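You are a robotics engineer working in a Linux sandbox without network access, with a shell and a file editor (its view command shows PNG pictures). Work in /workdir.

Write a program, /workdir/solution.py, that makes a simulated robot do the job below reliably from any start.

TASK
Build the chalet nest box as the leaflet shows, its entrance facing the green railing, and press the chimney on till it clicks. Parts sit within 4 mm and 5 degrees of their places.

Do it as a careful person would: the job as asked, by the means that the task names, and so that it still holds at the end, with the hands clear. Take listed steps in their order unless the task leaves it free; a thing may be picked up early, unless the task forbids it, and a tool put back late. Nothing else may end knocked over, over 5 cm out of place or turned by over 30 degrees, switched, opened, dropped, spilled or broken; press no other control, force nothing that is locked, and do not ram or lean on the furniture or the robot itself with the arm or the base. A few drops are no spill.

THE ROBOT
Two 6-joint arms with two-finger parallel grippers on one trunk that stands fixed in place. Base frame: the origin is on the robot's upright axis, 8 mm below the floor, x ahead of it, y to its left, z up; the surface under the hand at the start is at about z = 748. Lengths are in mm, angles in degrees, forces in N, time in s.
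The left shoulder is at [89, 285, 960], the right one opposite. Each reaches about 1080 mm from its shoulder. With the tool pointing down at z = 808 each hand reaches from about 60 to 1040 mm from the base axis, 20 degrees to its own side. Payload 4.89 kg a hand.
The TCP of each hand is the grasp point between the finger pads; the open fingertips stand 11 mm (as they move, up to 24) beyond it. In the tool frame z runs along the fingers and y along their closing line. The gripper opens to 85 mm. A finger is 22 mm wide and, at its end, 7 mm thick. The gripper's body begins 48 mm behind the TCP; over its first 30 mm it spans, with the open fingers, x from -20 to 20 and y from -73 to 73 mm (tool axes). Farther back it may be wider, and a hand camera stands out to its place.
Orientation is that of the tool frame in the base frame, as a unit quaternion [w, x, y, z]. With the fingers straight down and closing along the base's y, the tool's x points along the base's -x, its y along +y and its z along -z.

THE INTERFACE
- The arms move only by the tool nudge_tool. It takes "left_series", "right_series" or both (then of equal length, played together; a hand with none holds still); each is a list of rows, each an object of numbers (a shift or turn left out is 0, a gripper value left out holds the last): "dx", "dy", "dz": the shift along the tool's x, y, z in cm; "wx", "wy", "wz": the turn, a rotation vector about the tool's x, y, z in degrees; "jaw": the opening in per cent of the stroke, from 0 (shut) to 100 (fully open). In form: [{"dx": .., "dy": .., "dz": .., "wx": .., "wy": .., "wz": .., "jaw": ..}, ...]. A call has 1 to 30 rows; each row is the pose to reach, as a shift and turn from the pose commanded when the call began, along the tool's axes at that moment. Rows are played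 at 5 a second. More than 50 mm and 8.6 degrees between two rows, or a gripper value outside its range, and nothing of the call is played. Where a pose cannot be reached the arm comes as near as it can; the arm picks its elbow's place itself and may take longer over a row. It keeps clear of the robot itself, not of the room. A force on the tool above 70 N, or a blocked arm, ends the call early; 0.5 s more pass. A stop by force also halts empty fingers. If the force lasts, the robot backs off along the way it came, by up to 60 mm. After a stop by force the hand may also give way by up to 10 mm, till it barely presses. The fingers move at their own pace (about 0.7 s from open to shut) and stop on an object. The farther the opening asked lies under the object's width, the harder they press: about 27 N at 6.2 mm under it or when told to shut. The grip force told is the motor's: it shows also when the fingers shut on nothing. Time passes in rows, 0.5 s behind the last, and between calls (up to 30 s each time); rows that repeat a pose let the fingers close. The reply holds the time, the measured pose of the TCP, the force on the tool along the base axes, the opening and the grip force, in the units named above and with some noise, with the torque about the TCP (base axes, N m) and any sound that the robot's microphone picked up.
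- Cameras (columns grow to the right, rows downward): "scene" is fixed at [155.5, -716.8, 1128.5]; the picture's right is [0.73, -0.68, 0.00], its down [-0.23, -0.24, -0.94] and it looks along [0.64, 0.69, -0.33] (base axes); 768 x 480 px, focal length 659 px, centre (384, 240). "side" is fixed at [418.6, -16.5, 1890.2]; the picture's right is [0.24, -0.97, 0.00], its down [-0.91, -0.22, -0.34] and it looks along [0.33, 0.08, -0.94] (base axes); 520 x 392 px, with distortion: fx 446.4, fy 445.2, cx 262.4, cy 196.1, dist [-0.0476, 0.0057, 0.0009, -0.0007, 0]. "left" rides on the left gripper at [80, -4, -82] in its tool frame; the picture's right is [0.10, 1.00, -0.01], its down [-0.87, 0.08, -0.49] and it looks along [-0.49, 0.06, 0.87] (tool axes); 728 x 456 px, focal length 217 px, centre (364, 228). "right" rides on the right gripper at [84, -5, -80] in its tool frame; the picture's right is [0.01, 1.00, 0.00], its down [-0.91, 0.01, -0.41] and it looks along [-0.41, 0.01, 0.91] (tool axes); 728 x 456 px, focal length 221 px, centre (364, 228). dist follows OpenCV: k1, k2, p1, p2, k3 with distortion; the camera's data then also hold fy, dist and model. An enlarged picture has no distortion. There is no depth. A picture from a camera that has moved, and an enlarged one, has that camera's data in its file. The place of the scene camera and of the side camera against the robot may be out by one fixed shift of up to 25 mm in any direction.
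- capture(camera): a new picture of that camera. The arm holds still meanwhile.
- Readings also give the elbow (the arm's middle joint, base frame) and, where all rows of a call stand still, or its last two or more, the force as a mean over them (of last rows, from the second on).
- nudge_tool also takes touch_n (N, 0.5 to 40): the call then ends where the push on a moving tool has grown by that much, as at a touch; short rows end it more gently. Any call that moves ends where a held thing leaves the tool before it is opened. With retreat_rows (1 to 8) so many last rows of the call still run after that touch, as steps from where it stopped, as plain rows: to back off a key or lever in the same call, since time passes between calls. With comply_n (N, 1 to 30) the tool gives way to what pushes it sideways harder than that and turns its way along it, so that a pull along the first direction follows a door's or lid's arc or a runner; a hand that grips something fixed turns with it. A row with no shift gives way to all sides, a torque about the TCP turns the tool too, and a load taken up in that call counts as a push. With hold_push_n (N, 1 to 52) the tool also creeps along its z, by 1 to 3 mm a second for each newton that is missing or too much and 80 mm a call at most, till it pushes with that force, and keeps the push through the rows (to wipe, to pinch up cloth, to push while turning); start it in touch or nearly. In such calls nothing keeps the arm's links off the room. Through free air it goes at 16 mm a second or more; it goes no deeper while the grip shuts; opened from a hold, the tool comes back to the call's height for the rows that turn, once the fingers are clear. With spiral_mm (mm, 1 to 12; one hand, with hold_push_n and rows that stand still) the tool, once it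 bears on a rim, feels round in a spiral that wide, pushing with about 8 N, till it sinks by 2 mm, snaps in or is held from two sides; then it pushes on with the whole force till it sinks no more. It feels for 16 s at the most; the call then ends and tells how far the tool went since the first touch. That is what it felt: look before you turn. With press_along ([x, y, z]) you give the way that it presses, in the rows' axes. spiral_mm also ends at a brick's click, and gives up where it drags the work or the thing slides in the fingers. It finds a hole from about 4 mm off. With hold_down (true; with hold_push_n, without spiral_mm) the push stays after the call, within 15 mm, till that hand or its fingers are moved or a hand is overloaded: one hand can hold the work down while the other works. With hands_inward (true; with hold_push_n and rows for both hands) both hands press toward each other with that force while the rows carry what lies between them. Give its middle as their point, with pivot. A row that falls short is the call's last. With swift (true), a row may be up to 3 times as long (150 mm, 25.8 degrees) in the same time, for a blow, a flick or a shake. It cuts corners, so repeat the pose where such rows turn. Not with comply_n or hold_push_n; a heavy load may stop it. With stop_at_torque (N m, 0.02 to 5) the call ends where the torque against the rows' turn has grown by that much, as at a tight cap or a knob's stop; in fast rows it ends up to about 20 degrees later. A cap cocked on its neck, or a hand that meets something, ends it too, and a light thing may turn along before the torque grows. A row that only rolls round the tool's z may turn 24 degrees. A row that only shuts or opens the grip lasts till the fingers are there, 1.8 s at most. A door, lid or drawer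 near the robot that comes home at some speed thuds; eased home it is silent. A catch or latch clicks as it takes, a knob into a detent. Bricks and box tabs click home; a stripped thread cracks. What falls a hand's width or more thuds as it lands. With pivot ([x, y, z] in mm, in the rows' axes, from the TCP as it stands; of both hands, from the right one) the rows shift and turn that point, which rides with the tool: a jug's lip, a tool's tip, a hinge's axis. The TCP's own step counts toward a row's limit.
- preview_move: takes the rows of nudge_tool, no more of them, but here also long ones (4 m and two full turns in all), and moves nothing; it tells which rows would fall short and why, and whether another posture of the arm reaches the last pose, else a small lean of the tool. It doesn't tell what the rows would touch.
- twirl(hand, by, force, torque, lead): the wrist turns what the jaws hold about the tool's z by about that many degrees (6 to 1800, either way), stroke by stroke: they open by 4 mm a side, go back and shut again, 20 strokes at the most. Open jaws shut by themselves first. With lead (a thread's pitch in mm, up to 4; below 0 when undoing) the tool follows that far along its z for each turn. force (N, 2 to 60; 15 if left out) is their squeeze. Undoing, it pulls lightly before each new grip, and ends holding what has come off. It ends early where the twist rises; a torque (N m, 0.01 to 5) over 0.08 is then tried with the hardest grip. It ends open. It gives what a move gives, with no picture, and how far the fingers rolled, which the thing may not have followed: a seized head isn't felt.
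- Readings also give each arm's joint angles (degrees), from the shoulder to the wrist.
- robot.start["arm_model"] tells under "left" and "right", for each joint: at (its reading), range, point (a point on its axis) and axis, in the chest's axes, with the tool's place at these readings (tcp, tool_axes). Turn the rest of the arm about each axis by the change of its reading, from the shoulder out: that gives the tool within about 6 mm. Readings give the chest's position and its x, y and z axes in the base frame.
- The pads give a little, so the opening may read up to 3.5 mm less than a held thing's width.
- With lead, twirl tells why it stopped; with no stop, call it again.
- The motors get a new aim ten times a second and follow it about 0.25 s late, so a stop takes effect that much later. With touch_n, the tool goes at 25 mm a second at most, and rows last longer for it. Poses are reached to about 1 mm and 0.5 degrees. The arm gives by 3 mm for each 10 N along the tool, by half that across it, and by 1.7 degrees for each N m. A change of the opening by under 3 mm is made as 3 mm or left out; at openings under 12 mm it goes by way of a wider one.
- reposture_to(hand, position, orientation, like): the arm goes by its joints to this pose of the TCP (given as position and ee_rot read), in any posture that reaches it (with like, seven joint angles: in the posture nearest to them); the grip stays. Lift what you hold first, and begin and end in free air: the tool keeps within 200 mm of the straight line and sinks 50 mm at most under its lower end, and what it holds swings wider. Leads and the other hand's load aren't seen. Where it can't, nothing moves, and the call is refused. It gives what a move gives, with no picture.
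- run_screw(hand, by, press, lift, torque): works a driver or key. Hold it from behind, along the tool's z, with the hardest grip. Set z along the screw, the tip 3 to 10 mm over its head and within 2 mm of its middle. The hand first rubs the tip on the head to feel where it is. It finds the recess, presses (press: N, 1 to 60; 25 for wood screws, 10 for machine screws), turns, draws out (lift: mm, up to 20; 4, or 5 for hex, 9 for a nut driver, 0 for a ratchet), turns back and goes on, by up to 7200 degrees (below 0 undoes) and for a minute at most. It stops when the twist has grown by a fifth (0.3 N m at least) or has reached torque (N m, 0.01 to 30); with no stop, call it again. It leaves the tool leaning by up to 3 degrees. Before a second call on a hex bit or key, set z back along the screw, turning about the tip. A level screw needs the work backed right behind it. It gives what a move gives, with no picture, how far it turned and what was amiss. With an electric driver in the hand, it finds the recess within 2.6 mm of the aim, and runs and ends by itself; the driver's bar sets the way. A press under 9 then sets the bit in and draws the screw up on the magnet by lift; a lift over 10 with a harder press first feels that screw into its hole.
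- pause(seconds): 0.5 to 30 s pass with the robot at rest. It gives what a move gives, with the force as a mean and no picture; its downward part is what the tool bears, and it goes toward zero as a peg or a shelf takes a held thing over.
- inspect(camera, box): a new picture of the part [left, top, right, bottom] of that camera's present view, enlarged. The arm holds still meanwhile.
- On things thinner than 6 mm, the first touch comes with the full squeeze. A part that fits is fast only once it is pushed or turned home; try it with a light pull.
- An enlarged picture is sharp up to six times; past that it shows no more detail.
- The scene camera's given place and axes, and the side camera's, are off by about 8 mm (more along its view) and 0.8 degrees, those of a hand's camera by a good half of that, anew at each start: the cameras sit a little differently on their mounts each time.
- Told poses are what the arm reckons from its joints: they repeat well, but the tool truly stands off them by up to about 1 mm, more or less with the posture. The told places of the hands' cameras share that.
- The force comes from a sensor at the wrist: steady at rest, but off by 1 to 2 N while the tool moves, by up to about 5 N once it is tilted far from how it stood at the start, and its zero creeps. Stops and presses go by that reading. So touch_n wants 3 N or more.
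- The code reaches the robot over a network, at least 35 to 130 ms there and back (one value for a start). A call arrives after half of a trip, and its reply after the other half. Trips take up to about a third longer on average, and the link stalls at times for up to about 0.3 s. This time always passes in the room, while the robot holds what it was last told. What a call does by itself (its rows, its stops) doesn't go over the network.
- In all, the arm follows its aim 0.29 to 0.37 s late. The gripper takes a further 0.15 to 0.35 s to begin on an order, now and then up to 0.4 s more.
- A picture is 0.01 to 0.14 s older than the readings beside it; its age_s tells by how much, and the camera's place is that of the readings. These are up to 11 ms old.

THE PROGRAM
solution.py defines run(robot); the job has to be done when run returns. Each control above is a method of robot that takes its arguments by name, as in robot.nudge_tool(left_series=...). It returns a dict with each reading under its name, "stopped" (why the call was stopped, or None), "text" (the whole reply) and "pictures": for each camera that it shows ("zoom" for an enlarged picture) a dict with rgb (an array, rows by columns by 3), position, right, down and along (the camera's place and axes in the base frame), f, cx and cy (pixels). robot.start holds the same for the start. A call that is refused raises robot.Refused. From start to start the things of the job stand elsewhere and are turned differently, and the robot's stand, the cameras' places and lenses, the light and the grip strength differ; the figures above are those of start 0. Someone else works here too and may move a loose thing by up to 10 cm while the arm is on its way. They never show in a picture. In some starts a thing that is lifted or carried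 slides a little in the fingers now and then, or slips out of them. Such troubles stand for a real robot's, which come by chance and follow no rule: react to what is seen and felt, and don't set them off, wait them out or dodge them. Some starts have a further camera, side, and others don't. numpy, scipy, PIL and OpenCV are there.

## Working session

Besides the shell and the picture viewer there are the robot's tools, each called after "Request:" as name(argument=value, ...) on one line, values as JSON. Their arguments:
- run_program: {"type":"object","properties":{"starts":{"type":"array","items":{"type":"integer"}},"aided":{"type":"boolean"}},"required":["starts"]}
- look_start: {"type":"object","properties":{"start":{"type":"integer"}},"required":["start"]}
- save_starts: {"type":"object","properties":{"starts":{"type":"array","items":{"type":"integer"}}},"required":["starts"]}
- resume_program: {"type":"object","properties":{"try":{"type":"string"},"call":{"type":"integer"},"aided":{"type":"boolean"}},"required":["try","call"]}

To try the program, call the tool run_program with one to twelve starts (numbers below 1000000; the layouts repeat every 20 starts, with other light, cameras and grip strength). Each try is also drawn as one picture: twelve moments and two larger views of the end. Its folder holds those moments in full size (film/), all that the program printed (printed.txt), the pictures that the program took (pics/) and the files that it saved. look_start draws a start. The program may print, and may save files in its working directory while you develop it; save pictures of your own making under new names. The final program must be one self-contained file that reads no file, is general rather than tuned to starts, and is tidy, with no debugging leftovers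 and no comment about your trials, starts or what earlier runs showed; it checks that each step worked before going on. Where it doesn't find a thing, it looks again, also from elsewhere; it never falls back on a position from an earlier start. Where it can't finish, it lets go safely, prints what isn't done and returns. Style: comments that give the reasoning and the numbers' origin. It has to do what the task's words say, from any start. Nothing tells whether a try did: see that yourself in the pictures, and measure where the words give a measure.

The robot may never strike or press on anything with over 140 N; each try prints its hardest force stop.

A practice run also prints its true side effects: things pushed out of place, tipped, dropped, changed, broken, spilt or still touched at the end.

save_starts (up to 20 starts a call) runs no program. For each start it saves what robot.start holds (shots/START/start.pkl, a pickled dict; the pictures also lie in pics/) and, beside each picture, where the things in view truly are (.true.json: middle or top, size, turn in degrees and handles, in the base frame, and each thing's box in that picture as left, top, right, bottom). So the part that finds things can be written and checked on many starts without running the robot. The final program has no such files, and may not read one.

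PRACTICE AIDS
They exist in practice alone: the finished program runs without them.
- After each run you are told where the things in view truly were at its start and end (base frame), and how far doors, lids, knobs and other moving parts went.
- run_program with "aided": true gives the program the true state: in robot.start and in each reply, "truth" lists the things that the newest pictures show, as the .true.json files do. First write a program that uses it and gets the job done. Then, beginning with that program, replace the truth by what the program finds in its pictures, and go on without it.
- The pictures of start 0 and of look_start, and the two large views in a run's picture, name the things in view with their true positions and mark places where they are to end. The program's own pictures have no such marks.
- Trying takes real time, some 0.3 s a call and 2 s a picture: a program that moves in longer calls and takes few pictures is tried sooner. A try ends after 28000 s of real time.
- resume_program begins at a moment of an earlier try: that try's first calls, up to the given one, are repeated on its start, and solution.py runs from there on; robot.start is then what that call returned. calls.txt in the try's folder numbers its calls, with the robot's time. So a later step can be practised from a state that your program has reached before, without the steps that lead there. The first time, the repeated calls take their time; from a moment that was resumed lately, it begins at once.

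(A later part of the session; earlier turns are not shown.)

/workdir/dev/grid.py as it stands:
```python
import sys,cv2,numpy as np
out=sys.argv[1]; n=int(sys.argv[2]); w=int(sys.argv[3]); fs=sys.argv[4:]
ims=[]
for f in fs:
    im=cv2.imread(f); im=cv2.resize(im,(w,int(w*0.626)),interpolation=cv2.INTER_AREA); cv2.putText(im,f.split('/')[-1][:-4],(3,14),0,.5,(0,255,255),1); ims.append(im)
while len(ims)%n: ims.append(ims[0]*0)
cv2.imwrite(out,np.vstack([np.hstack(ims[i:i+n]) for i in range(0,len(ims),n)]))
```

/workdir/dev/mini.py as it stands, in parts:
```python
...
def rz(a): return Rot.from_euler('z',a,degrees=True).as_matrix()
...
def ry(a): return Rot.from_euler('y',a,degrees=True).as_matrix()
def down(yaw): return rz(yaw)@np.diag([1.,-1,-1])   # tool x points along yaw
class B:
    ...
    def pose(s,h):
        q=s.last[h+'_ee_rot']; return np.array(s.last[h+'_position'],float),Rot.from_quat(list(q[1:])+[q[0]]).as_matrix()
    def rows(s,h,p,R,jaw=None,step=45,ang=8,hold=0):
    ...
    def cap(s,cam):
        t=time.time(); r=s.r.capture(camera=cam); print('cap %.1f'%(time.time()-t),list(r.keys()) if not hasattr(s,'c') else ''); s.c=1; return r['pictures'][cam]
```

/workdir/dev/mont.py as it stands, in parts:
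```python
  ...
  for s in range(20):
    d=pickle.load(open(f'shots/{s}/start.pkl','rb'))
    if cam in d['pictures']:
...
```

```bash
cd /workdir; cat runs/003_start0/pics/025_zoom.json; cat > dev/sfm.py <<'E'
# quick hand-camera calibration from feature matches, for measuring the kit
import cv2,json,glob,numpy as np,pickle
from scipy.spatial.transform import Rotation as Rot
from scipy.optimize import least_squares
def load(f):
    d=json.load(open(f[:-4]+'.json')); d['rgb']=cv2.imread(f)[...,::-1].copy()
    T=np.eye(4); T[:3,:3]=Rot.from_matrix(np.array([d['right'],d['down'],d['along']]).T).as_matrix(); T[:3,3]=d['position']; d['T']=T; return d
def X(v):
    T=np.eye(4); T[:3,:3]=Rot.from_rotvec(v[3:6],degrees=True).as_matrix(); T[:3,3]=v[:3]; return T
if __name__=='__main__':
    fs=sorted(f for f in glob.glob('runs/003_start0/pics/*.png') if ('right' in f or 'zoom' in f) and '000' not in f[-15:] and int(f.split('/')[-1][:3])<58)
    P=[load(f) for f in fs]; sift=cv2.SIFT_create(contrastThreshold=0.015)
    for p in P:
        g=cv2.cvtColor(p['rgb'],cv2.COLOR_RGB2GRAY); k,d=sift.detectAndCompute(g,None); uv=np.array([a.pt for a in k])+0.5-0.25
        p['r']=np.c_[(uv-[p['cx'],p['cy']])/p['f'],np.ones(len(uv))]; p['r']/=np.linalg.norm(p['r'],axis=1)[:,None]; p['d']=d
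    M=[]
    for i in range(len(P)):
        for j in range(i):
            if np.linalg.norm(P[i]['T'][:3,3]-P[j]['T'][:3,3])<40: continue
            m=[a for a,b in cv2.BFMatcher().knnMatch(P[i]['d'],P[j]['d'],k=2) if a.distance<0.7*b.distance]
            if m: M.append((i,j,P[i]['r'][[a.queryIdx for a in m]],P[j]['r'][[a.trainIdx for a in m]]))
    def res(v):
        o=[]
        for i,j,a,b in M:
            A=P[i]['T']@X(v);B=P[j]['T']@X(v); t=A[:3,3]-B[:3,3]; n=np.cross(t,a@A[:3,:3].T); n/=np.linalg.norm(n,axis=1)[:,None]; o.append((n*(b@B[:3,:3].T)).sum(1)*300)
        return np.concatenate(o)
    v=np.zeros(6)
    for fs_ in [4,1,.4]:
        v=least_squares(res,v,loss='cauchy',f_scale=fs_).x; r=res(v); print(v.round(2),len(r),(abs(r)<.5).mean())
    np.save('dev/c0.npy',v)
E
python3 dev/sfm.py
cat > dev/ortho.py <<'E'
from sfm import *
v=np.load('dev/c0.npy'); S=0.982
def ortho(f,org,yaw,ax,ay,off,rng,k=6):
    p=load(f'runs/003_start0/pics/{f}_zoom.png'); T=p['T']@X(v); R=Rot.from_euler('z',yaw,degrees=True).as_matrix()
    a=np.arange(rng[0]*k,rng[1]*k)/k; b=np.arange(rng[3]*k,rng[2]*k,-1)/k; A,B=np.meshgrid(a,b)
    W=((A[...,None]*np.array(ax)+B[...,None]*np.array(ay)+off)*S)@R.T+org; c=(W-T[:3,3])@T[:3,:3]
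    im=cv2.remap(p['rgb'][...,::-1].copy(),(p['cx']-.5+p['f']*c[...,0]/c[...,2]).astype('f'),(p['cy']-.5+p['f']*c[...,1]/c[...,2]).astype('f'),cv2.INTER_CUBIC)
    o=im.copy()
    for i,x in enumerate(a):
        if x%10==0: o[:,i]=(255,255,0); cv2.putText(im,'%d'%x,(i+1,10),0,.35,(0,255,255))
    for i,x in enumerate(b):
        if x%10==0: o[i]=(255,255,0); cv2.putText(im,'%d'%x,(0,i-1),0,.35,(0,255,255))
    return cv2.addWeighted(im,.7,o,.3,0)
if __name__=='__main__':
  x,y,z=np.eye(3)
  L=[ortho('025',[826,-201,748],-111,x,z,-7*y,[-105,105,-5,65],7),ortho('039',[849,-332,748],0,x,z,-7*y,[-105,105,-5,55],7),ortho('045',[609,-357,748],-121,y,x,8*z,[-105,105,-62,62],7)]
  cv2.imwrite('v/a.jpg',np.vstack(L))
E
python3 dev/ortho.py
```

```text
{"position": [645.3, -132.9, 935.7], "right": [0.3502, 0.9366, -0.0039], "down": [0.2551, -0.0914, 0.9626], "along": [0.9013, -0.3381, -0.2709], "f": 882.5, "cx": 364.0, "cy": 616.0, "age_s": 0.035}[ -4.91   5.02 -11.11  -0.28  -0.71   0.33] 13421 0.13337307205126295
[ -6.1    5.17 -11.2   -0.26  -0.58   0.33] 13421 0.13933387974070485
[ -6.08   5.13 -11.21  -0.26  -0.59   0.33] 13421 0.13940838983682288
```

View /workdir/v/a.jpg

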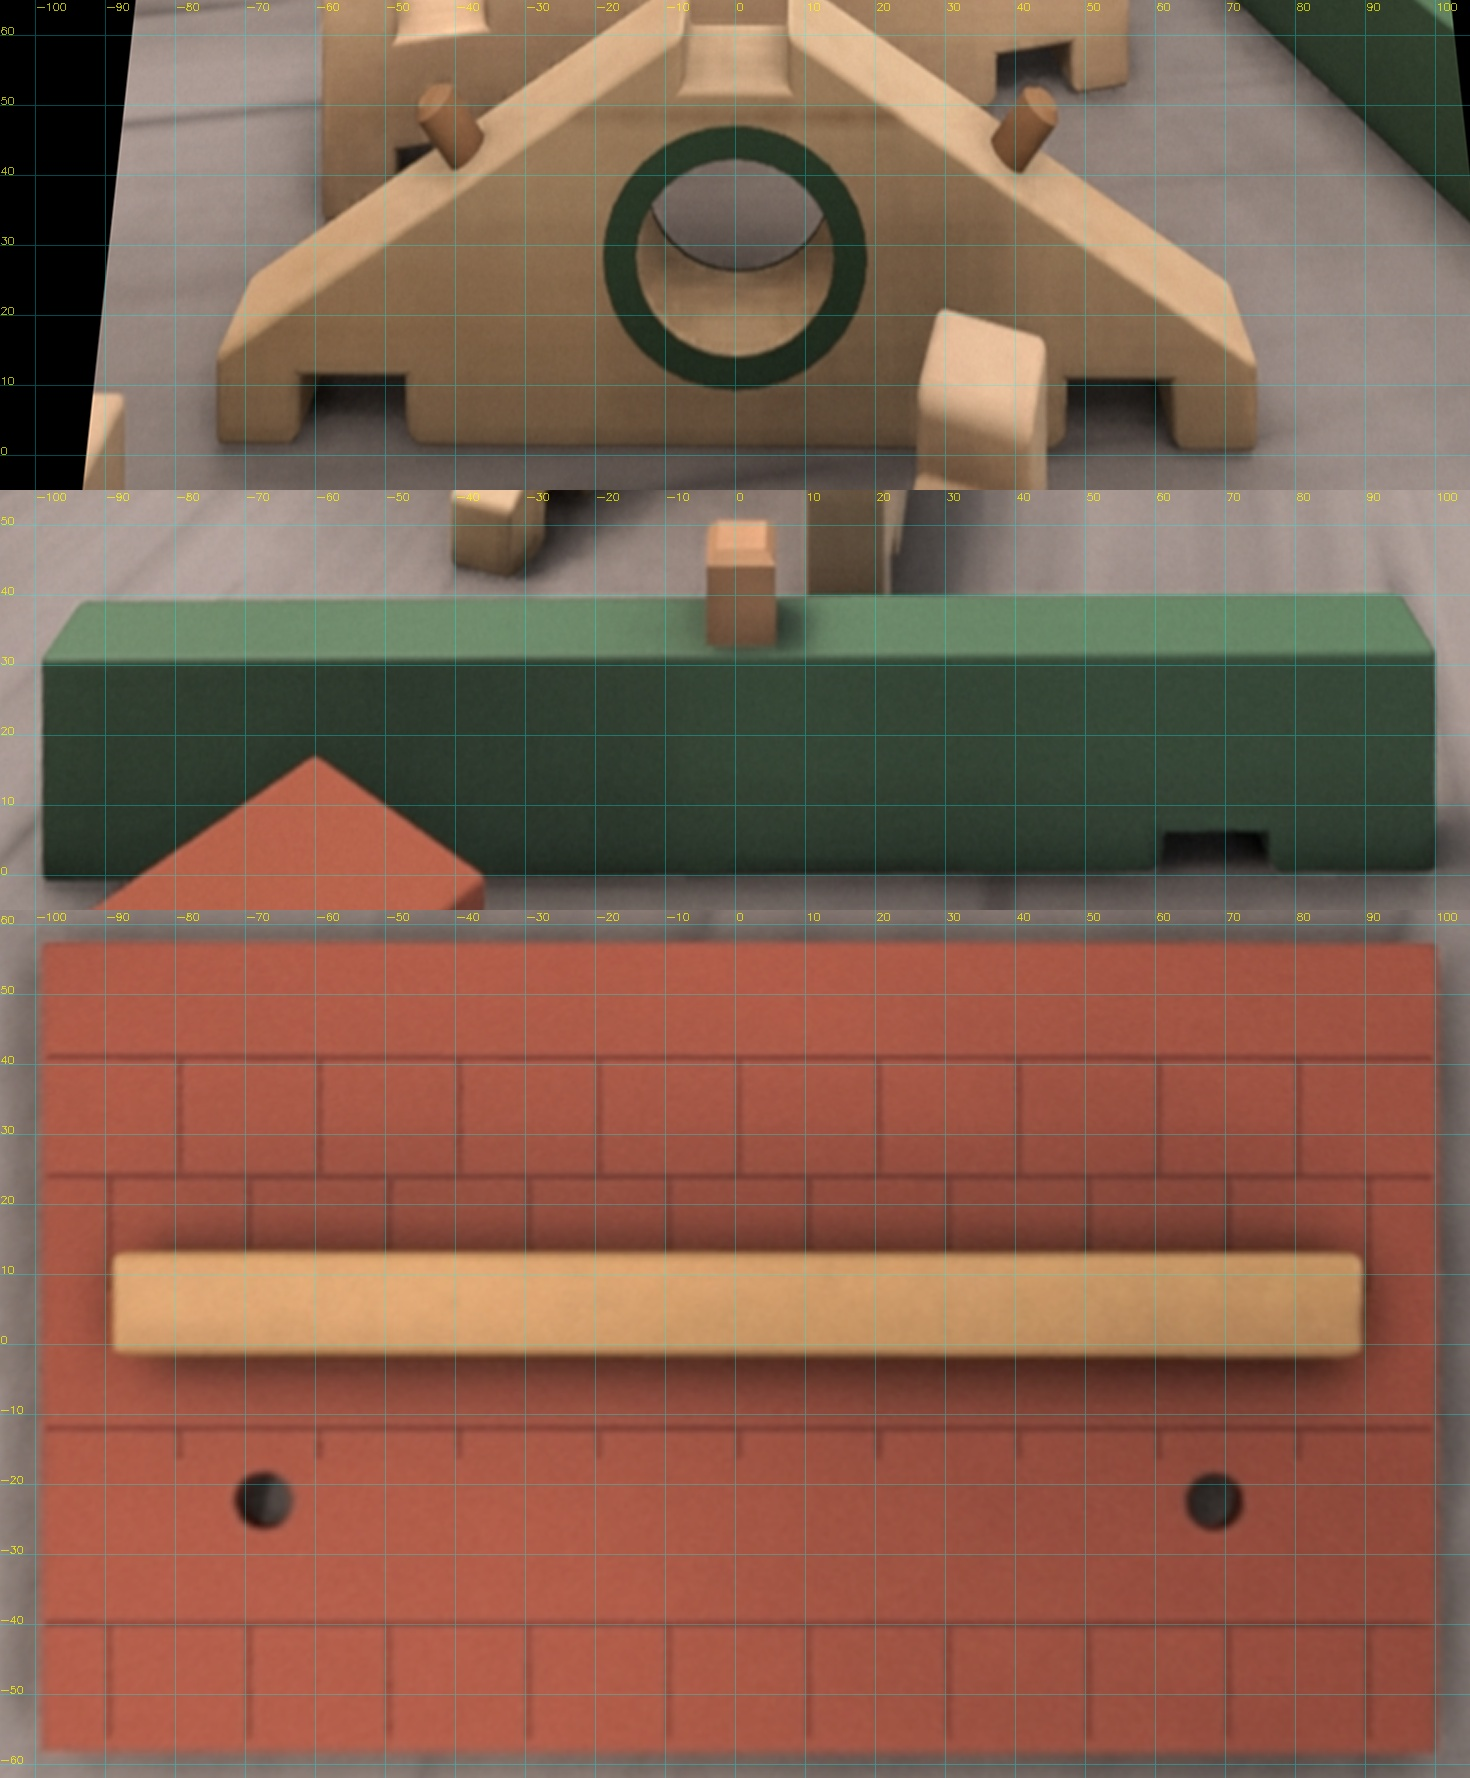

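```bash
cd /workdir; cat > dev/truth.py <<'E'
import json,glob,numpy as np
def truth(s):
    T={}
    for f in sorted(glob.glob(f'/workdir/shots/{s}/pics/*.true.json')):
        for t in json.load(open(f))['things']:
            T[(t['name'],tuple(t['centre']))]=t
    return list(T.values())
E
cat > dev/lay.py <<'E'
from truth import *
import cv2,pickle
ims=[]
for s in range(20):
    d=pickle.load(open(f'shots/{s}/start.pkl','rb')); p=d['pictures']['side']; T=truth(s); z=T[0]['foot_top_z'][0]
    k=4; Xs,Ys=np.meshgrid(np.arange(1400,200,-k),np.arange(950,-950,-k),indexing='ij'); W=np.dstack([Xs,Ys,Xs*0+z])-p['position']
    x=W@p['right']/(W@p['along']); y=W@p['down']/(W@p['along']); r=x*x+y*y; D=p.get('dist',[0,0]); g=1+D[0]*r+D[1]*r*r
    im=cv2.remap(p['rgb'][...,::-1].copy(),(p['cx']+p['f']*x*g).astype('f'),(p['cy']+p['f']*y*g).astype('f'),cv2.INTER_LINEAR)
    for x in (600,800,1000,1200): cv2.line(im,(0,(1400-x)//k),(999,(1400-x)//k),(255,255,0))
    for y in (-500,0,500): cv2.line(im,((950-y)//k,0),((950-y)//k,999),(255,255,0))
    cv2.putText(im,str(s),(5,25),0,1,(0,255,255),2); ims.append(im)
    B=[cv2.boxPoints((t['centre'][:2],t['size'][:2],t['yaw'])) for t in T]
    cl=[]
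    for i,t in enumerate(T):
        if t['size'][1]>20: continue
        u=np.array([np.cos(np.radians(t['yaw'])),np.sin(np.radians(t['yaw']))])
        cl.append(round(min(-cv2.pointPolygonTest(b,tuple(t['centre'][:2]+a*u),True) for j,b in enumerate(B) if j!=i for a in(-11,0,11))))
    print(s,'centre clearance',sorted(cl)[:5],'max r',round(max(np.hypot(*t['centre'][:2]) for t in T)),'tilts',set(t['tilt'] for t in T))
cv2.imwrite('v/a.jpg',np.vstack([np.hstack(ims[i:i+4]) for i in range(0,20,4)]))
# leaflet & rail in start 0
d=pickle.load(open(f'shots/0/start.pkl','rb'))['pictures']
def ray(p,u,v):
    x=(u-p['cx'])/p['f'];y=(v-p['cy'])/p['f']; g=1+p.get('dist',[0])[0]*(x*x+y*y); r=p['right']*x/g+p['down']*y/g+p['along']; return p['position'],r/np.linalg.norm(r)
def tri(*R):
    A=sum(np.eye(3)-np.outer(r,r) for o,r in R); b=sum((np.eye(3)-np.outer(r,r))@o for o,r in R); return np.linalg.solve(A,b).round()
print(tri(ray(d['scene'],454,78),ray(d['side'],261,32)),tri(ray(d['scene'],614,98),ray(d['side'],411,87)),tri(ray(d['scene'],539,262),ray(d['side'],373,179)),tri(ray(d['scene'],382,48),ray(d['side'],158,-25)))
E
python3 dev/lay.py
```

```text
0 centre clearance [24, 31, 41, 41, 42] max r 1112 tilts {0}
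1 centre clearance [34, 34, 39, 43, 45] max r 864 tilts {0}
2 centre clearance [15, 32, 33, 34, 34] max r 1133 tilts {0}
3 centre clearance [24, 34, 36, 36, 36] max r 993 tilts {0}
4 centre clearance [23, 28, 39, 41, 42] max r 917 tilts {0}
5 centre clearance [27, 30, 32, 35, 36] max r 1033 tilts {0}
6 centre clearance [23, 26, 28, 38, 41] max r 1002 tilts {0}
7 centre clearance [25, 30, 30, 35, 36] max r 1012 tilts {0}
8 centre clearance [26, 27, 29, 33, 34] max r 1098 tilts {0}
9 centre clearance [36, 42, 42, 43, 45] max r 986 tilts {0}
10 centre clearance [28, 29, 33, 34, 36] max r 1049 tilts {0}
11 centre clearance [23, 29, 32, 33, 34] max r 1049 tilts {0}
12 centre clearance [27, 30, 34, 35, 36] max r 988 tilts {0}
13 centre clearance [24, 27, 34, 35, 35] max r 901 tilts {0}
14 centre clearance [26, 33, 34, 36, 37] max r 989 tilts {0}
15 centre clearance [25, 29, 31, 33, 33] max r 1095 tilts {0}
16 centre clearance [28, 29, 29, 31, 31] max r 986 tilts {0}
17 centre clearance [26, 27, 27, 27, 30] max r 926 tilts {0}
18 centre clearance [26, 32, 34, 34, 49] max r 907 tilts {0}
19 centre clearance [26, 27, 28, 29, 31] max r 1079 tilts {0}
[1157.  166.  997.] [1084. -216. 1000.] [ 938. -203.  772.] [1233.  454. 1040.]
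```

View /workdir/v/a.jpg

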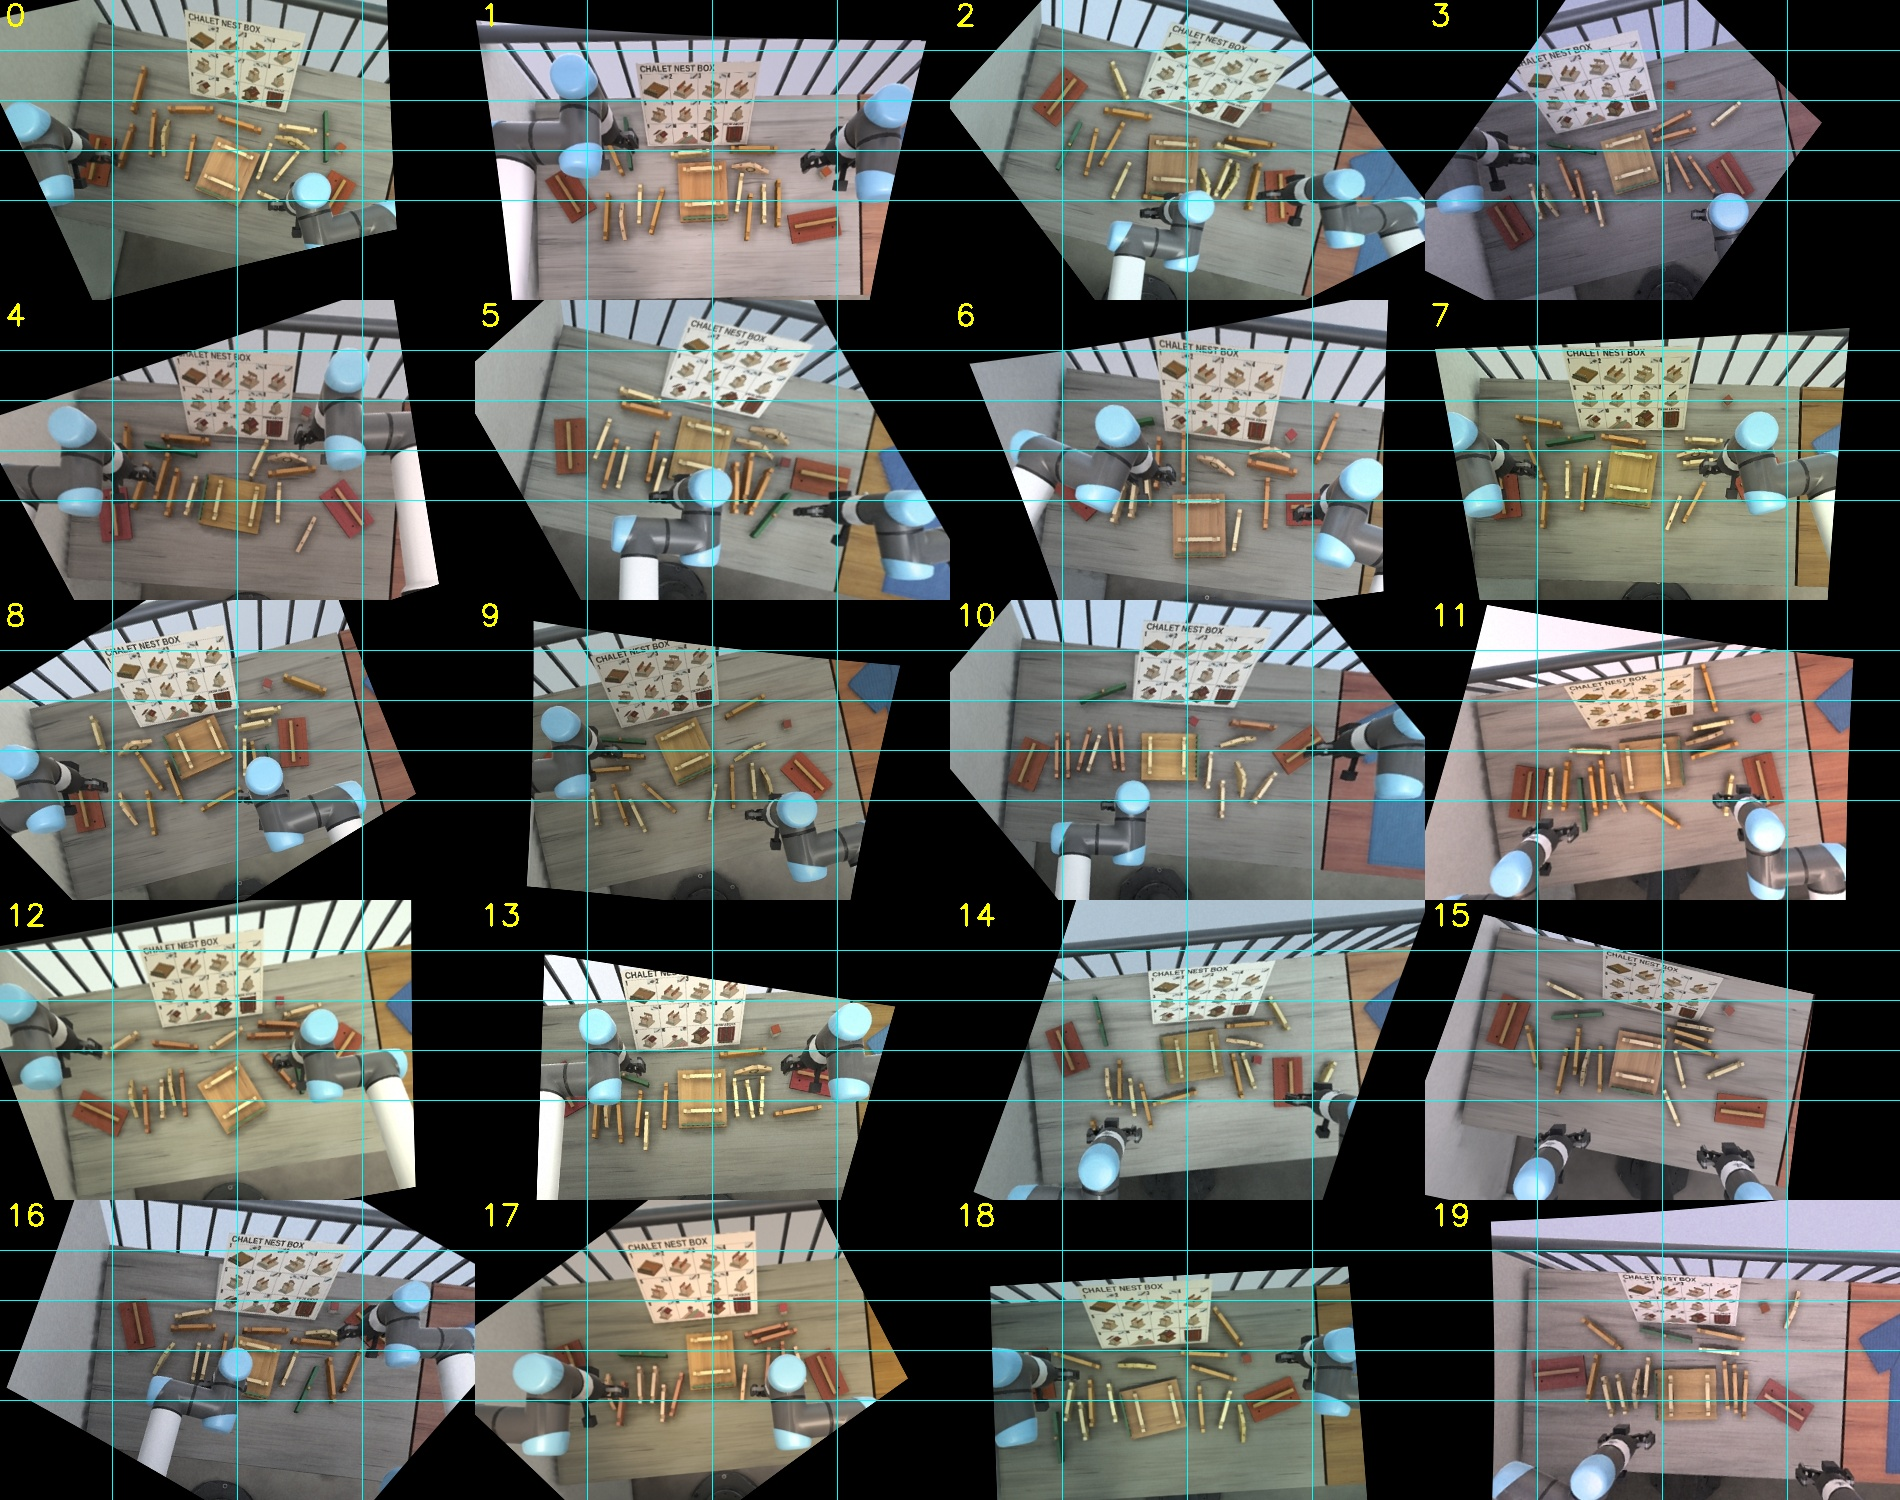

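```bash
cd /workdir; cat > dev/reach.py <<'E'
from truth import *
from mini import *
import pickle
def rho(h,p,R):
    sg=1 if h=='left' else -1
    W=np.array(p)-242*R[:,2]-[60,420*sg,960]; r=np.hypot(*W[:2]); az=np.arctan2(W[1],W[0])+sg*np.arcsin(134/r); n=np.array([-np.sin(az),np.cos(az),0])
    a=np.cross(R[:,2],n); a/=np.linalg.norm(a); K=W-100*a; K-=n*(K@n); return np.linalg.norm(K)
for s in range(20):
    T=truth(s); o=[]
    d=pickle.load(open(f'shots/{s}/start.pkl','rb'))
    for t in T:
        if 'floor' in t['name']:
            F=np.array(t['centre']); fl=[]
            for sg in (1,-1):
                u=rz(t['yaw'])@[sg,0,0]; nrm=u*np.sin(.61)+[0,0,np.cos(.61)]; R=np.c_[nrm,nrm,-nrm]
                fl.append([int(rho(h,F+u*75+[0,0,170],R)) for h in('left','right')])
            continue
        yaw=t['yaw']+(90 if 'roof' in t['name'] else 0); p=t['centre'][:2]+[t['foot_top_z'][0]+38]
        f=lambda a:min(rho(h,p,down(yaw)@ry(b)) for h in('left','right') for b in(a,-a))
        if f(0)>800: o.append((t['name'],[int(f(a)) for a in(0,10,20,30,40)]))
    print(s,fl,o,d['arm_model']['left']['point'][0],d['chest position'])
E
python3 dev/reach.py
```

```text
0 [[716, 546], [678, 931]] [('long log', [827, 803, 775, 752, 734]), ('long log', [818, 809, 802, 796, 793]), ('long log', [870, 829, 792, 761, 737])] [60.0, 420.0, 0.0] [-0.0, 0.2, 960.1]
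1 [[754, 522], [482, 782]] [] [60.0, 420.0, 0.0] [-0.1, -0.1, 960.0]
2 [[795, 620], [618, 904]] [('short log', [913, 877, 846, 820, 802]), ('roof board', [852, 821, 793, 769, 750])] [60.0, 420.0, 0.0] [-0.2, -0.1, 959.9]
3 [[830, 726], [545, 891]] [('long log', [813, 812, 785, 758, 737])] [60.0, 420.0, 0.0] [0.0, -0.1, 959.9]
4 [[400, 486], [803, 782]] [] [60.0, 420.0, 0.0] [-0.1, 0.0, 960.0]
5 [[781, 625], [684, 956]] [('short log', [826, 818, 813, 809, 808])] [60.0, 420.0, 0.0] [0.0, -0.0, 959.9]
6 [[750, 397], [423, 667]] [] [60.0, 420.0, 0.0] [-0.1, -0.2, 960.1]
7 [[692, 583], [568, 925]] [] [60.0, 420.0, 0.0] [-0.1, 0.0, 960.0]
8 [[574, 664], [905, 1098]] [('short log', [809, 801, 794, 789, 772]), ('short log', [845, 838, 832, 828, 826]), ('long log', [910, 890, 872, 856, 843])] [60.0, 420.0, 0.0] [0.2, 0.1, 960.0]
9 [[909, 809], [575, 881]] [('long log', [856, 848, 842, 838, 837])] [60.0, 420.0, 0.0] [-0.1, -0.1, 960.1]
10 [[905, 958], [501, 596]] [('ridge beam', [831, 813, 798, 784, 774])] [60.0, 420.0, 0.0] [-0.0, 0.1, 960.0]
11 [[891, 949], [528, 550]] [('long log', [895, 853, 815, 784, 760])] [60.0, 420.0, 0.0] [0.1, -0.0, 960.0]
12 [[829, 631], [413, 671]] [] [60.0, 420.0, 0.0] [-0.0, 0.1, 960.1]
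13 [[727, 533], [479, 813]] [] [60.0, 420.0, 0.0] [-0.1, 0.0, 960.0]
14 [[582, 545], [933, 958]] [] [60.0, 420.0, 0.0] [0.1, -0.2, 960.0]
15 [[763, 623], [657, 953]] [('short log', [866, 850, 836, 826, 819])] [60.0, 420.0, 0.0] [-0.1, -0.1, 959.8]
16 [[794, 526], [634, 842]] [] [60.0, 420.0, 0.0] [-0.0, 0.1, 960.0]
17 [[881, 658], [620, 850]] [] [60.0, 420.0, 0.0] [-0.1, -0.1, 960.0]
18 [[370, 486], [697, 860]] [] [60.0, 420.0, 0.0] [-0.0, 0.1, 960.1]
19 [[528, 395], [858, 786]] [] [60.0, 420.0, 0.0] [0.0, 0.0, 960.0]
```

```bash
cd /workdir; cat > dev/mini2.py <<'E'
def split(R):
    z=-R[:,2]; ax=np.cross([0,0,1.],z); s=np.linalg.norm(ax); t=ax/max(s,1e-9)*np.arctan2(s,z[2])
    x=Rot.from_rotvec(-t).apply(R[:,0]); return t,np.degrees(np.arctan2(x[1],x[0]))%360
class C(B):
    def __init__(s,robot):
        B.__init__(s,robot); s.cmd={h:s.pose(h) for h in('left','right')}
    def mv(s,goals,jaw=None,step=45,ang=8,hold=0,pr=True,**k):
        n=1; I={}
        for h,(p,R) in goals.items():
            p0,R0=s.cmd[h]; t0,y0=split(R0); t1,y1=split(R); I[h]=(p0,np.array(p,float),t0,t1,y0,y1)
            n=max(n,int(np.ceil(max(np.linalg.norm(p-p0)/step,(abs(y1-y0)+np.degrees(np.linalg.norm(t1-t0)))/ang))))
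        fr=list(np.arange(1,n+1)/n)+[1]*hold
        for c in range(0,len(fr),20):
            a={}
            for h,(p0,p1,t0,t1,y0,y1) in I.items():
                pc,Rc=s.cmd[h]; rows=[]
                for f in fr[c:c+20]:
                    p=p0+(p1-p0)*f; R=Rot.from_rotvec(t0+(t1-t0)*f).as_matrix()@down(y0+(y1-y0)*f)
                    r=dict(zip(['dx','dy','dz','wx','wy','wz'],map(float,np.r_[Rc.T@(p-pc)/10,Rot.from_matrix(Rc.T@R).as_rotvec(degrees=True)])))
                    if jaw is not None: r['jaw']=jaw/.85
                    rows.append(r)
                a[h+'_series']=rows; s.cmd[h]=(p,R)
            s.last=s.r.nudge_tool(**a,**k)
        for h in goals:
            p1,R1=s.pose(h); p,R=s.cmd[h]
            if pr or s.last['stopped']: print(h,n,'t',s.last['t'],'err',(p1-p).round(2),Rot.from_matrix(R1@R.T).as_rotvec(degrees=True).round(2),s.last['stopped'],s.last[h+'_force'],s.last[h+'_finger_gap'],[l for l in s.last['text'].split('\n') if not l.startswith(('left_','right_','chest','t:','left joints','right joints'))])
E
cat dev/mini.py dev/mini2.py > solution.py; cat >> solution.py <<'E'
def run(robot):
    b=C(robot)
    F=np.array([t for t in robot.start['truth'] if 'floor' in t['name']][0]['centre']); F[2]=0
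    def both():
        for h in('left','right'): robot.capture(camera=h)
    L=b.cmd['left'][0]; R=b.cmd['right'][0]
    b.mv({'left':([L[0],L[1],1090],down(180)),'right':([R[0],R[1],1090],down(180))}); both()
    b.mv({'left':([700,L[1],1090],down(90)),'right':([700,R[1],1090],down(270))}); both()
    for dx,dy,yaw,tilt in [(60,300,90,15),(-60,300,150,15),(60,260,180,10),(40,220,270,5),(-80,230,220,10)]:
        b.mv({'left':(F+[dx,dy,1040],down(yaw)@ry(tilt)),'right':(F+[dx,-dy,1040],down(360-yaw)@ry(tilt))}); both()
    for h,sg in(('left',1),('right',-1)):
        o='right' if sg>0 else 'left'
        b.mv({o:(np.array([450,F[1]-sg*300,1060]),down(180))})
        for yaw,tilt in [(180,0),(90,-25),(90,15),(180,-30),(270,10)]:
            Rr=down(180+sg*(yaw-180))@ry(tilt); X=F+[0,0,775]; c=X-Rr[:,2]*310+Rr[:,0]*40; p=c-Rr@np.array([82,-4,-81.])
            b.mv({h:(p,Rr)}); robot.inspect(camera=h,box=[182,46,546,274])
    b.mv({'right':(np.array([450,F[1]-300,1060]),down(180))})
    robot.capture(camera='scene')
    print('.'*2000)
E
cp solution.py dev/collect.py
```

```text
(no output)
```

Request:
run_program(starts=[19], aided=true)

```text
start 19: the program ran to its end; ended at 63 s after 45 calls; force stops 0; side effects: none; picture: runs/004_start19/film.png
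truly, at the start (base frame, mm): nest box floor middle [620.0, -85.0, 769.0], turned -179.0 degrees; long log middle [855.0, 242.0, 762.0], turned 52.0 degrees; long log middle [646.0, -278.0, 762.0], turned 2.0 degrees; short log middle [689.0, 66.0, 762.0], turned 175.0 degrees; short log middle [790.0, -215.0, 762.0], turned -96.0 degrees; long log middle [855.0, -223.0, 762.0], turned -101.0 degrees; long log middle [660.0, -243.0, 762.0], turned -176.0 degrees; short log middle [613.0, 219.0, 762.0], turned 13.0 degrees; short log middle [623.0, 165.0, 762.0], turned -168.0 degrees; long log middle [620.0, -316.0, 762.0], turned -3.0 degrees; long log middle [684.0, 280.0, 762.0], turned -12.0 degrees; entrance gable middle [640.0, 109.0, 773.0], turned -4.0 degrees; plain gable middle [954.0, -504.0, 773.0], turned -20.0 degrees; ridge beam middle [850.0, -7.0, 765.0], turned -103.0 degrees; roof board middle [700.0, 423.0, 753.0], turned 7.0 degrees; roof board middle [576.0, -475.0, 753.0], turned 148.0 degrees
truly, at the end (base frame, mm): nest box floor middle [620.0, -85.0, 769.0], turned -179.0 degrees; long log middle [855.0, 242.0, 762.0], turned 52.0 degrees; long log middle [646.0, -278.0, 762.0], turned 2.0 degrees; short log middle [689.0, 66.0, 762.0], turned 175.0 degrees; short log middle [790.0, -215.0, 762.0], turned -96.0 degrees; long log middle [855.0, -223.0, 762.0], turned -101.0 degrees; long log middle [660.0, -243.0, 762.0], turned -176.0 degrees; short log middle [613.0, 219.0, 762.0], turned 13.0 degrees; short log middle [623.0, 165.0, 762.0], turned -168.0 degrees; long log middle [620.0, -316.0, 762.0], turned -3.0 degrees; long log middle [684.0, 280.0, 762.0], turned -12.0 degrees; entrance gable middle [640.0, 109.0, 773.0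], turned -4.0 degrees; plain gable middle [954.0, -504.0, 773.0], turned -20.0 degrees; ridge beam middle [850.0, -7.0, 765.0], turned -103.0 degrees; roof board middle [700.0, 423.0, 753.0], turned 7.0 degrees; roof board middle [576.0, -475.0, 753.0], turned 148.0 degrees
3] [ 0.11 -0.   -0.23] None [-0.5, 0.6, -0.7] 85.1 []
right 15 t 49.9 err [-0.1   0.01  0.31] [-0.09  0.06  0.1 ] None [-1.0, -0.1, -1.2] 85.1 []
right 6 t 51.9 err [-0.9  -0.14  0.17] [-0.11 -0.02 -0.16] None [0.0, 1.0, 0.0] 85.1 []
right 16 t 55.8 err [0.13 0.3  0.28] [ 0.33 -0.13  0.09] None [0.1, 1.2, -0.6] 85.1 []
right 16 t 59.8 err [ 0.3  -0.07  0.07] [ 0.07 -0.    0.  ] None [-1.1, -0.2, -0.9] 85.1 []
right 13 t 63.1 err [ 0.  -0.1  0.1] [ 0.11 -0.11  0.11] None [0.3, 0.7, 0.4] 85.1 []
.........................................................................................................................................................................................................................................................................................................................................................................................................................................................................................................................................................................................................................................................................................................................................................................................................................................................................................................................................................................................................................................................................................................................................................................................................................................................................................................................................................................................................................................................................................................................................................................................................................................................................................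.......................................................................................................................................................................................................................................................................................................................................................................................
```

```bash
cd /workdir; cut -c1-200 runs/004*/printed.txt; python3 dev/grid.py v/a.jpg 4 480 $(ls runs/004*/pics/*.png | grep -v 000_ | head -24)
```

```text
left 1 t 1.5 err [ 0.  -0.2  0.2] [0. 0. 0.] None [0.1, 0.4, 0.3] 85.1 []
right 1 t 1.5 err [-0.3 -0.1  0. ] [-0.11 -0.11  0.  ] None [0.1, 0.4, -0.7] 85.1 []
left 12 t 5.6 err [ 0.1 -0.2 -0.4] [0.   0.16 0.16] None [0.0, 0.4, -0.1] 85.1 []
right 12 t 5.6 err [-1.1 -0.6  0.6] [ 0.16 -0.    0.  ] None [0.3, 0.6, -0.3] 85.1 []
left 5 t 7.5 err [ 0.3  0.3 -0.3] [-0.21 -0.18  0.14] None [0.0, -0.2, -0.2] 85.1 []
right 5 t 7.5 err [-0.7 -0.3  0.1] [ 0.22  0.15 -0.1 ] None [0.4, 1.0, 0.0] 85.1 []
left 10 t 11.2 err [ 0.1  0.1 -0.4] [-0.05  0.12  0.09] None [0.3, 0.7, -0.8] 85.1 []
right 10 t 11.2 err [ 0.1 -0.5 -0.2] [-0.12 -0.05  0.05] None [0.7, 0.2, 0.4] 85.1 []
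left 5 t 13.1 err [ 0.  -0.2  0.5] [ 0.1  -0.02 -0.12] None [0.2, 0.8, 0.1] 85.1 []
right 5 t 13.1 err [ 0.1 -0.2  0.3] [ 0.22  0.1  -0.13] None [-0.3, 0.4, 0.4] 85.1 []
left 13 t 16.5 err [ 0.6  0.1 -0.3] [ 0.22 -0.08 -0.08] None [-0.1, 0.4, -0.5] 85.1 []
right 13 t 16.5 err [0.5 0.1 0.4] [-0.06  0.09 -0.24] None [0.2, 0.6, -0.3] 85.1 []
left 8 t 18.9 err [ 0.1  0.1 -0.1] [-0.24 -0.07  0.05] None [0.5, 0.8, -0.1] 85.1 []
right 8 t 18.9 err [ 0.5 -0.6 -0.2] [0.07 0.11 0.07] None [-0.3, -0.8, -0.4] 85.1 []
right 7 t 21.2 err [ 0.7 -0.1 -0.4] [-0.11  0.11 -0.11] None [-0.3, 0.6, -0.4] 85.1 []
left 7 t 24.1 err [0.7 0.5 0.4] [-0.11  0.   -0.11] None [0.0, 0.1, -0.2] 85.1 []
left 15 t 28.7 err [-0.3  -0.11 -0.39] [-0.16  0.    0.  ] None [0.3, 0.0, -0.1] 85.1 []
left 6 t 30.7 err [-0.3  -0.76 -0.43] [ 0.11 -0.16 -0.02] None [-1.0, 0.2, 0.7] 85.1 []
left 16 t 34.6 err [-0.37 -0.3   0.18] [-0.22 -0.16 -0.06] None [-0.4, -1.6, 1.0] 85.1 []
left 16 t 38.6 err [ 0.   -0.23 -0.13] [0.26 0.02 0.24] None [0.0, 0.1, -0.3] 85.1 []
left 13 t 42.0 err [ 0.1  0.  -0.3] [-0.23  0.   -0.11] None [0.1, 0.0, 0.1] 85.1 []
right 9 t 45.3 err [-0.4 -0.7  0.3] [ 0.11 -0.   -0.23] None [-0.5, 0.6, -0.7] 85.1 []
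right 15 t 49.9 err [-0.1   0.01  0.31] [-0.09  0.06  0.1 ] None [-1.0, -0.1, -1.2] 85.1 []
right 6 t 51.9 err [-0.9  -0.14  0.17] [-0.11 -0.02 -0.16] None [0.0, 1.0, 0.0] 85.1 []
right 16 t 55.8 err [0.13 0.3  0.28] [ 0.33 -0.13  0.09] None [0.1, 1.2, -0.6] 85.1 []
right 16 t 59.8 err [ 0.3  -0.07  0.07] [ 0.07 -0.    0.  ] None [-1.1, -0.2, -0.9] 85.1 []
right 13 t 63.1 err [ 0.  -0.1  0.1] [ 0.11 -0.11  0.11] None [0.3, 0.7, 0.4] 85.1 []
........................................................................................................................................................................................................
```

View /workdir/v/a.jpg

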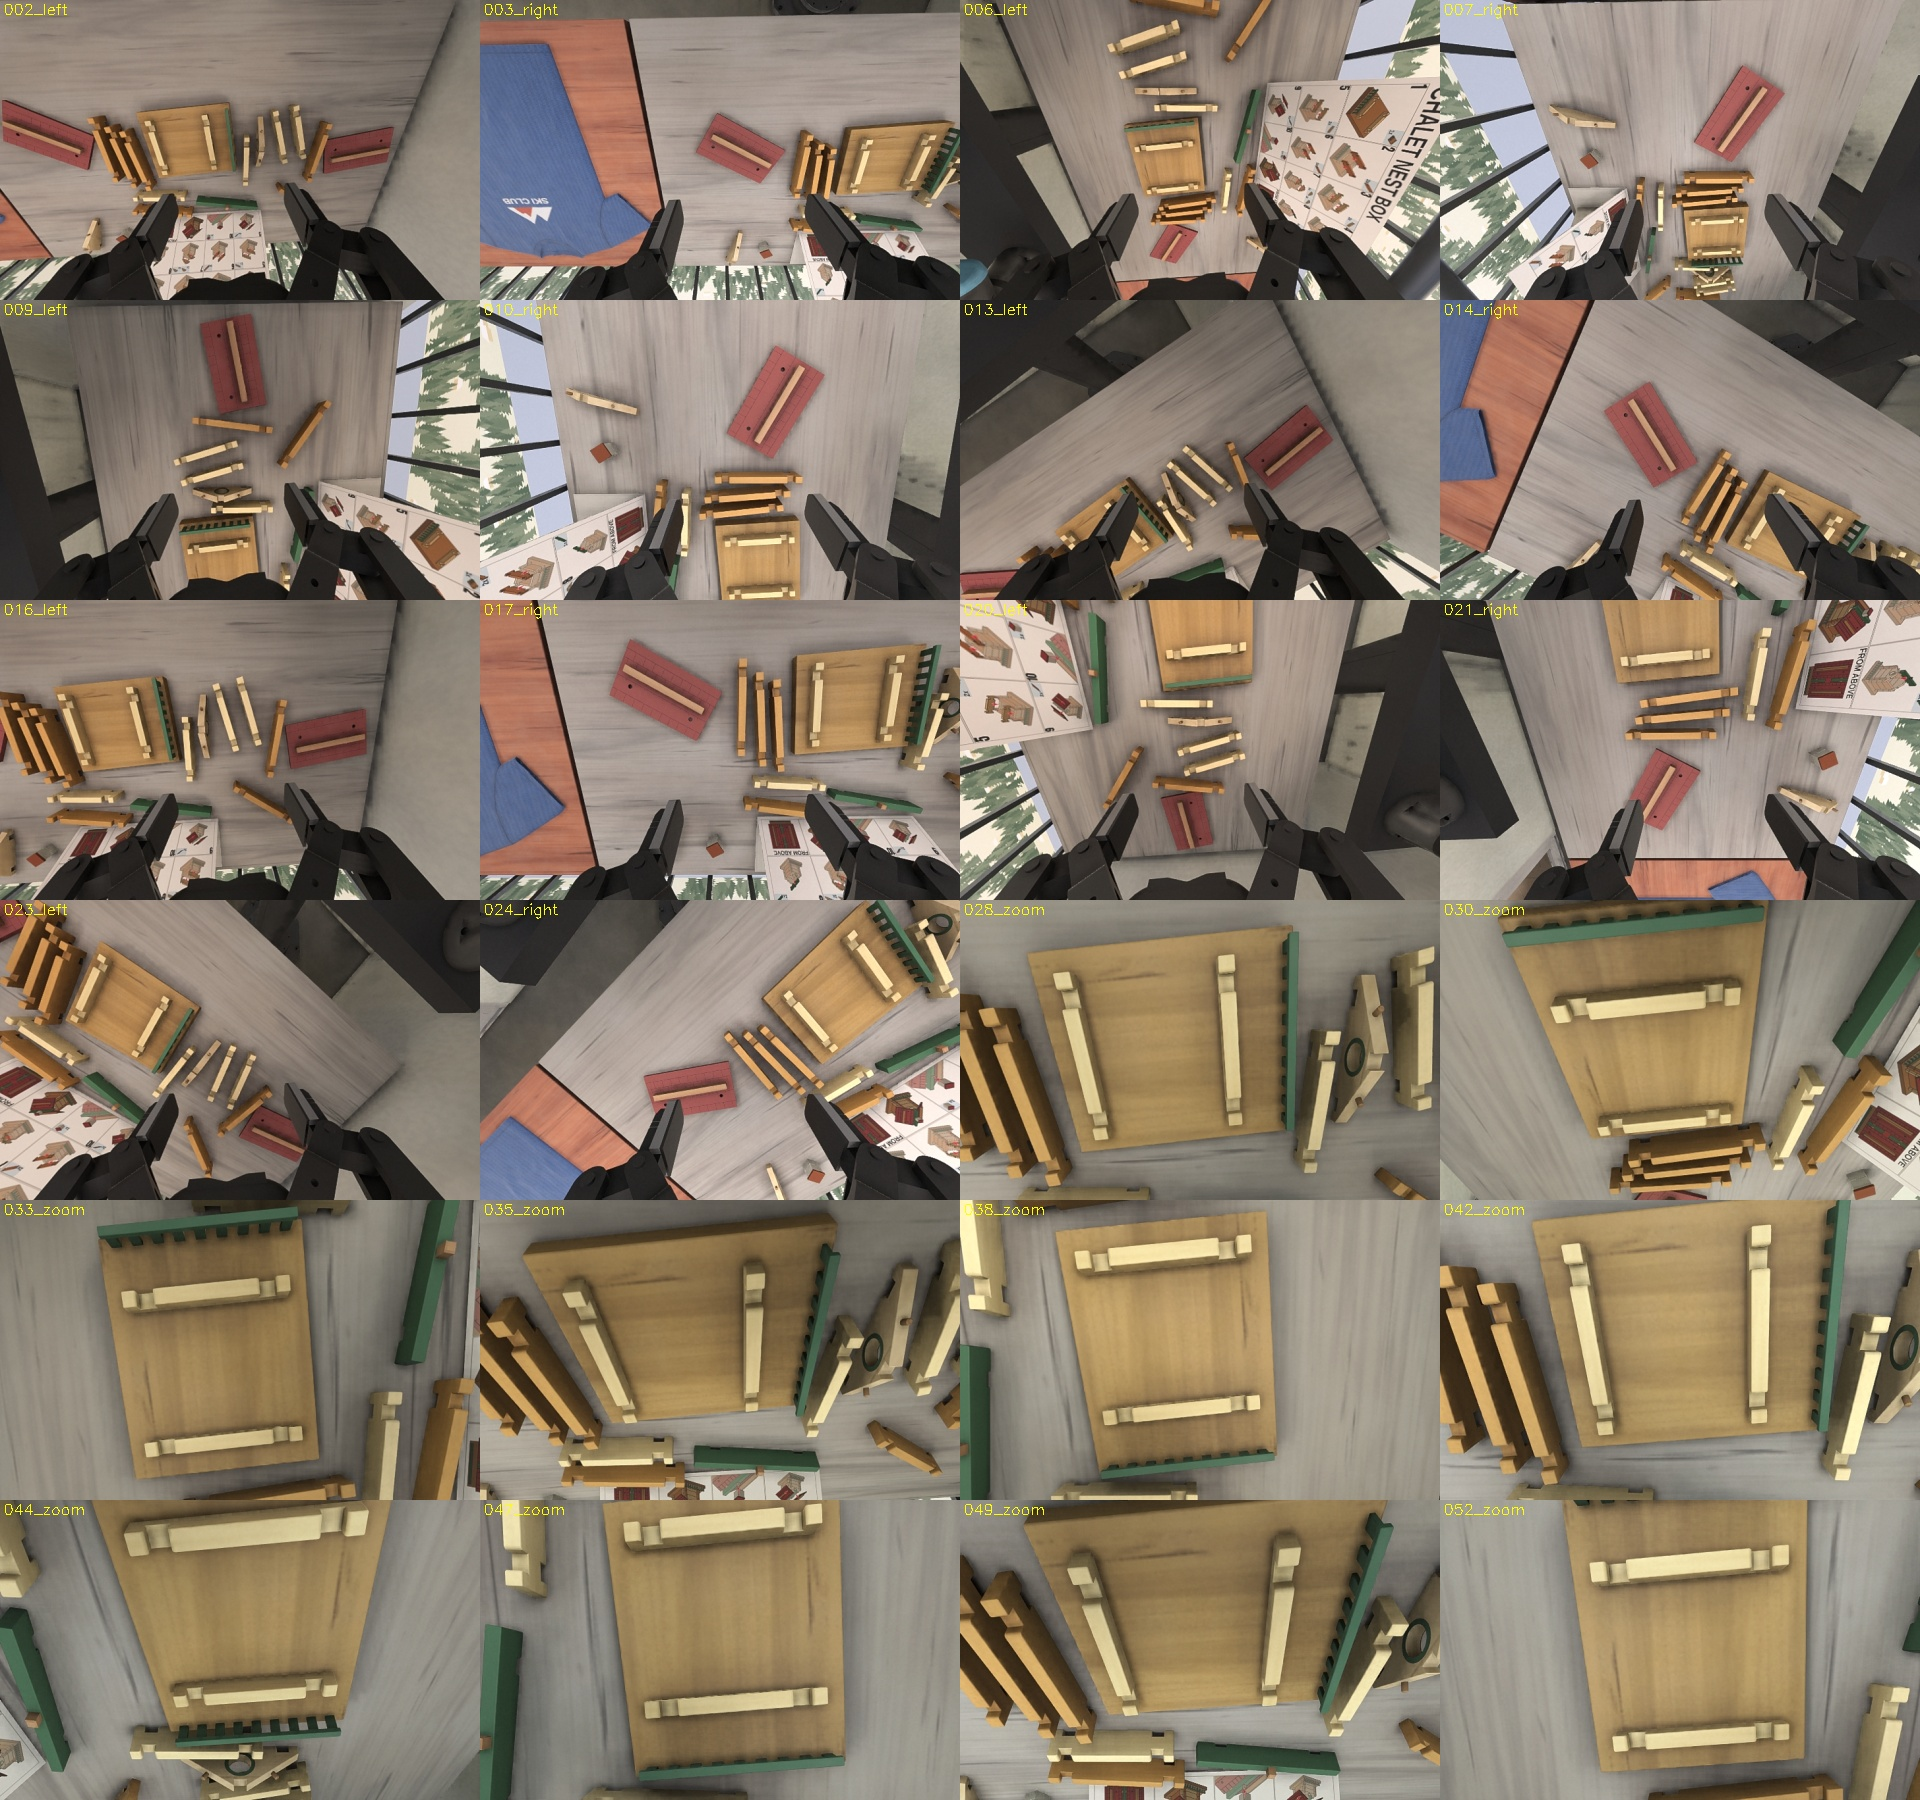

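```bash
cd /workdir; sed -i "s/    print('.'\*2000)/    import json; json.dump(robot.start['truth'],open('truth.json','w'))/; s/hold=0,pr=True/hold=0,pr=False/" solution.py; cp solution.py dev/collect.py; df -h . | tail -1; du -sh runs/004*
```

```text
/dev/vda        252G  1.5G   80G   2% /
19M	runs/004_start19
```

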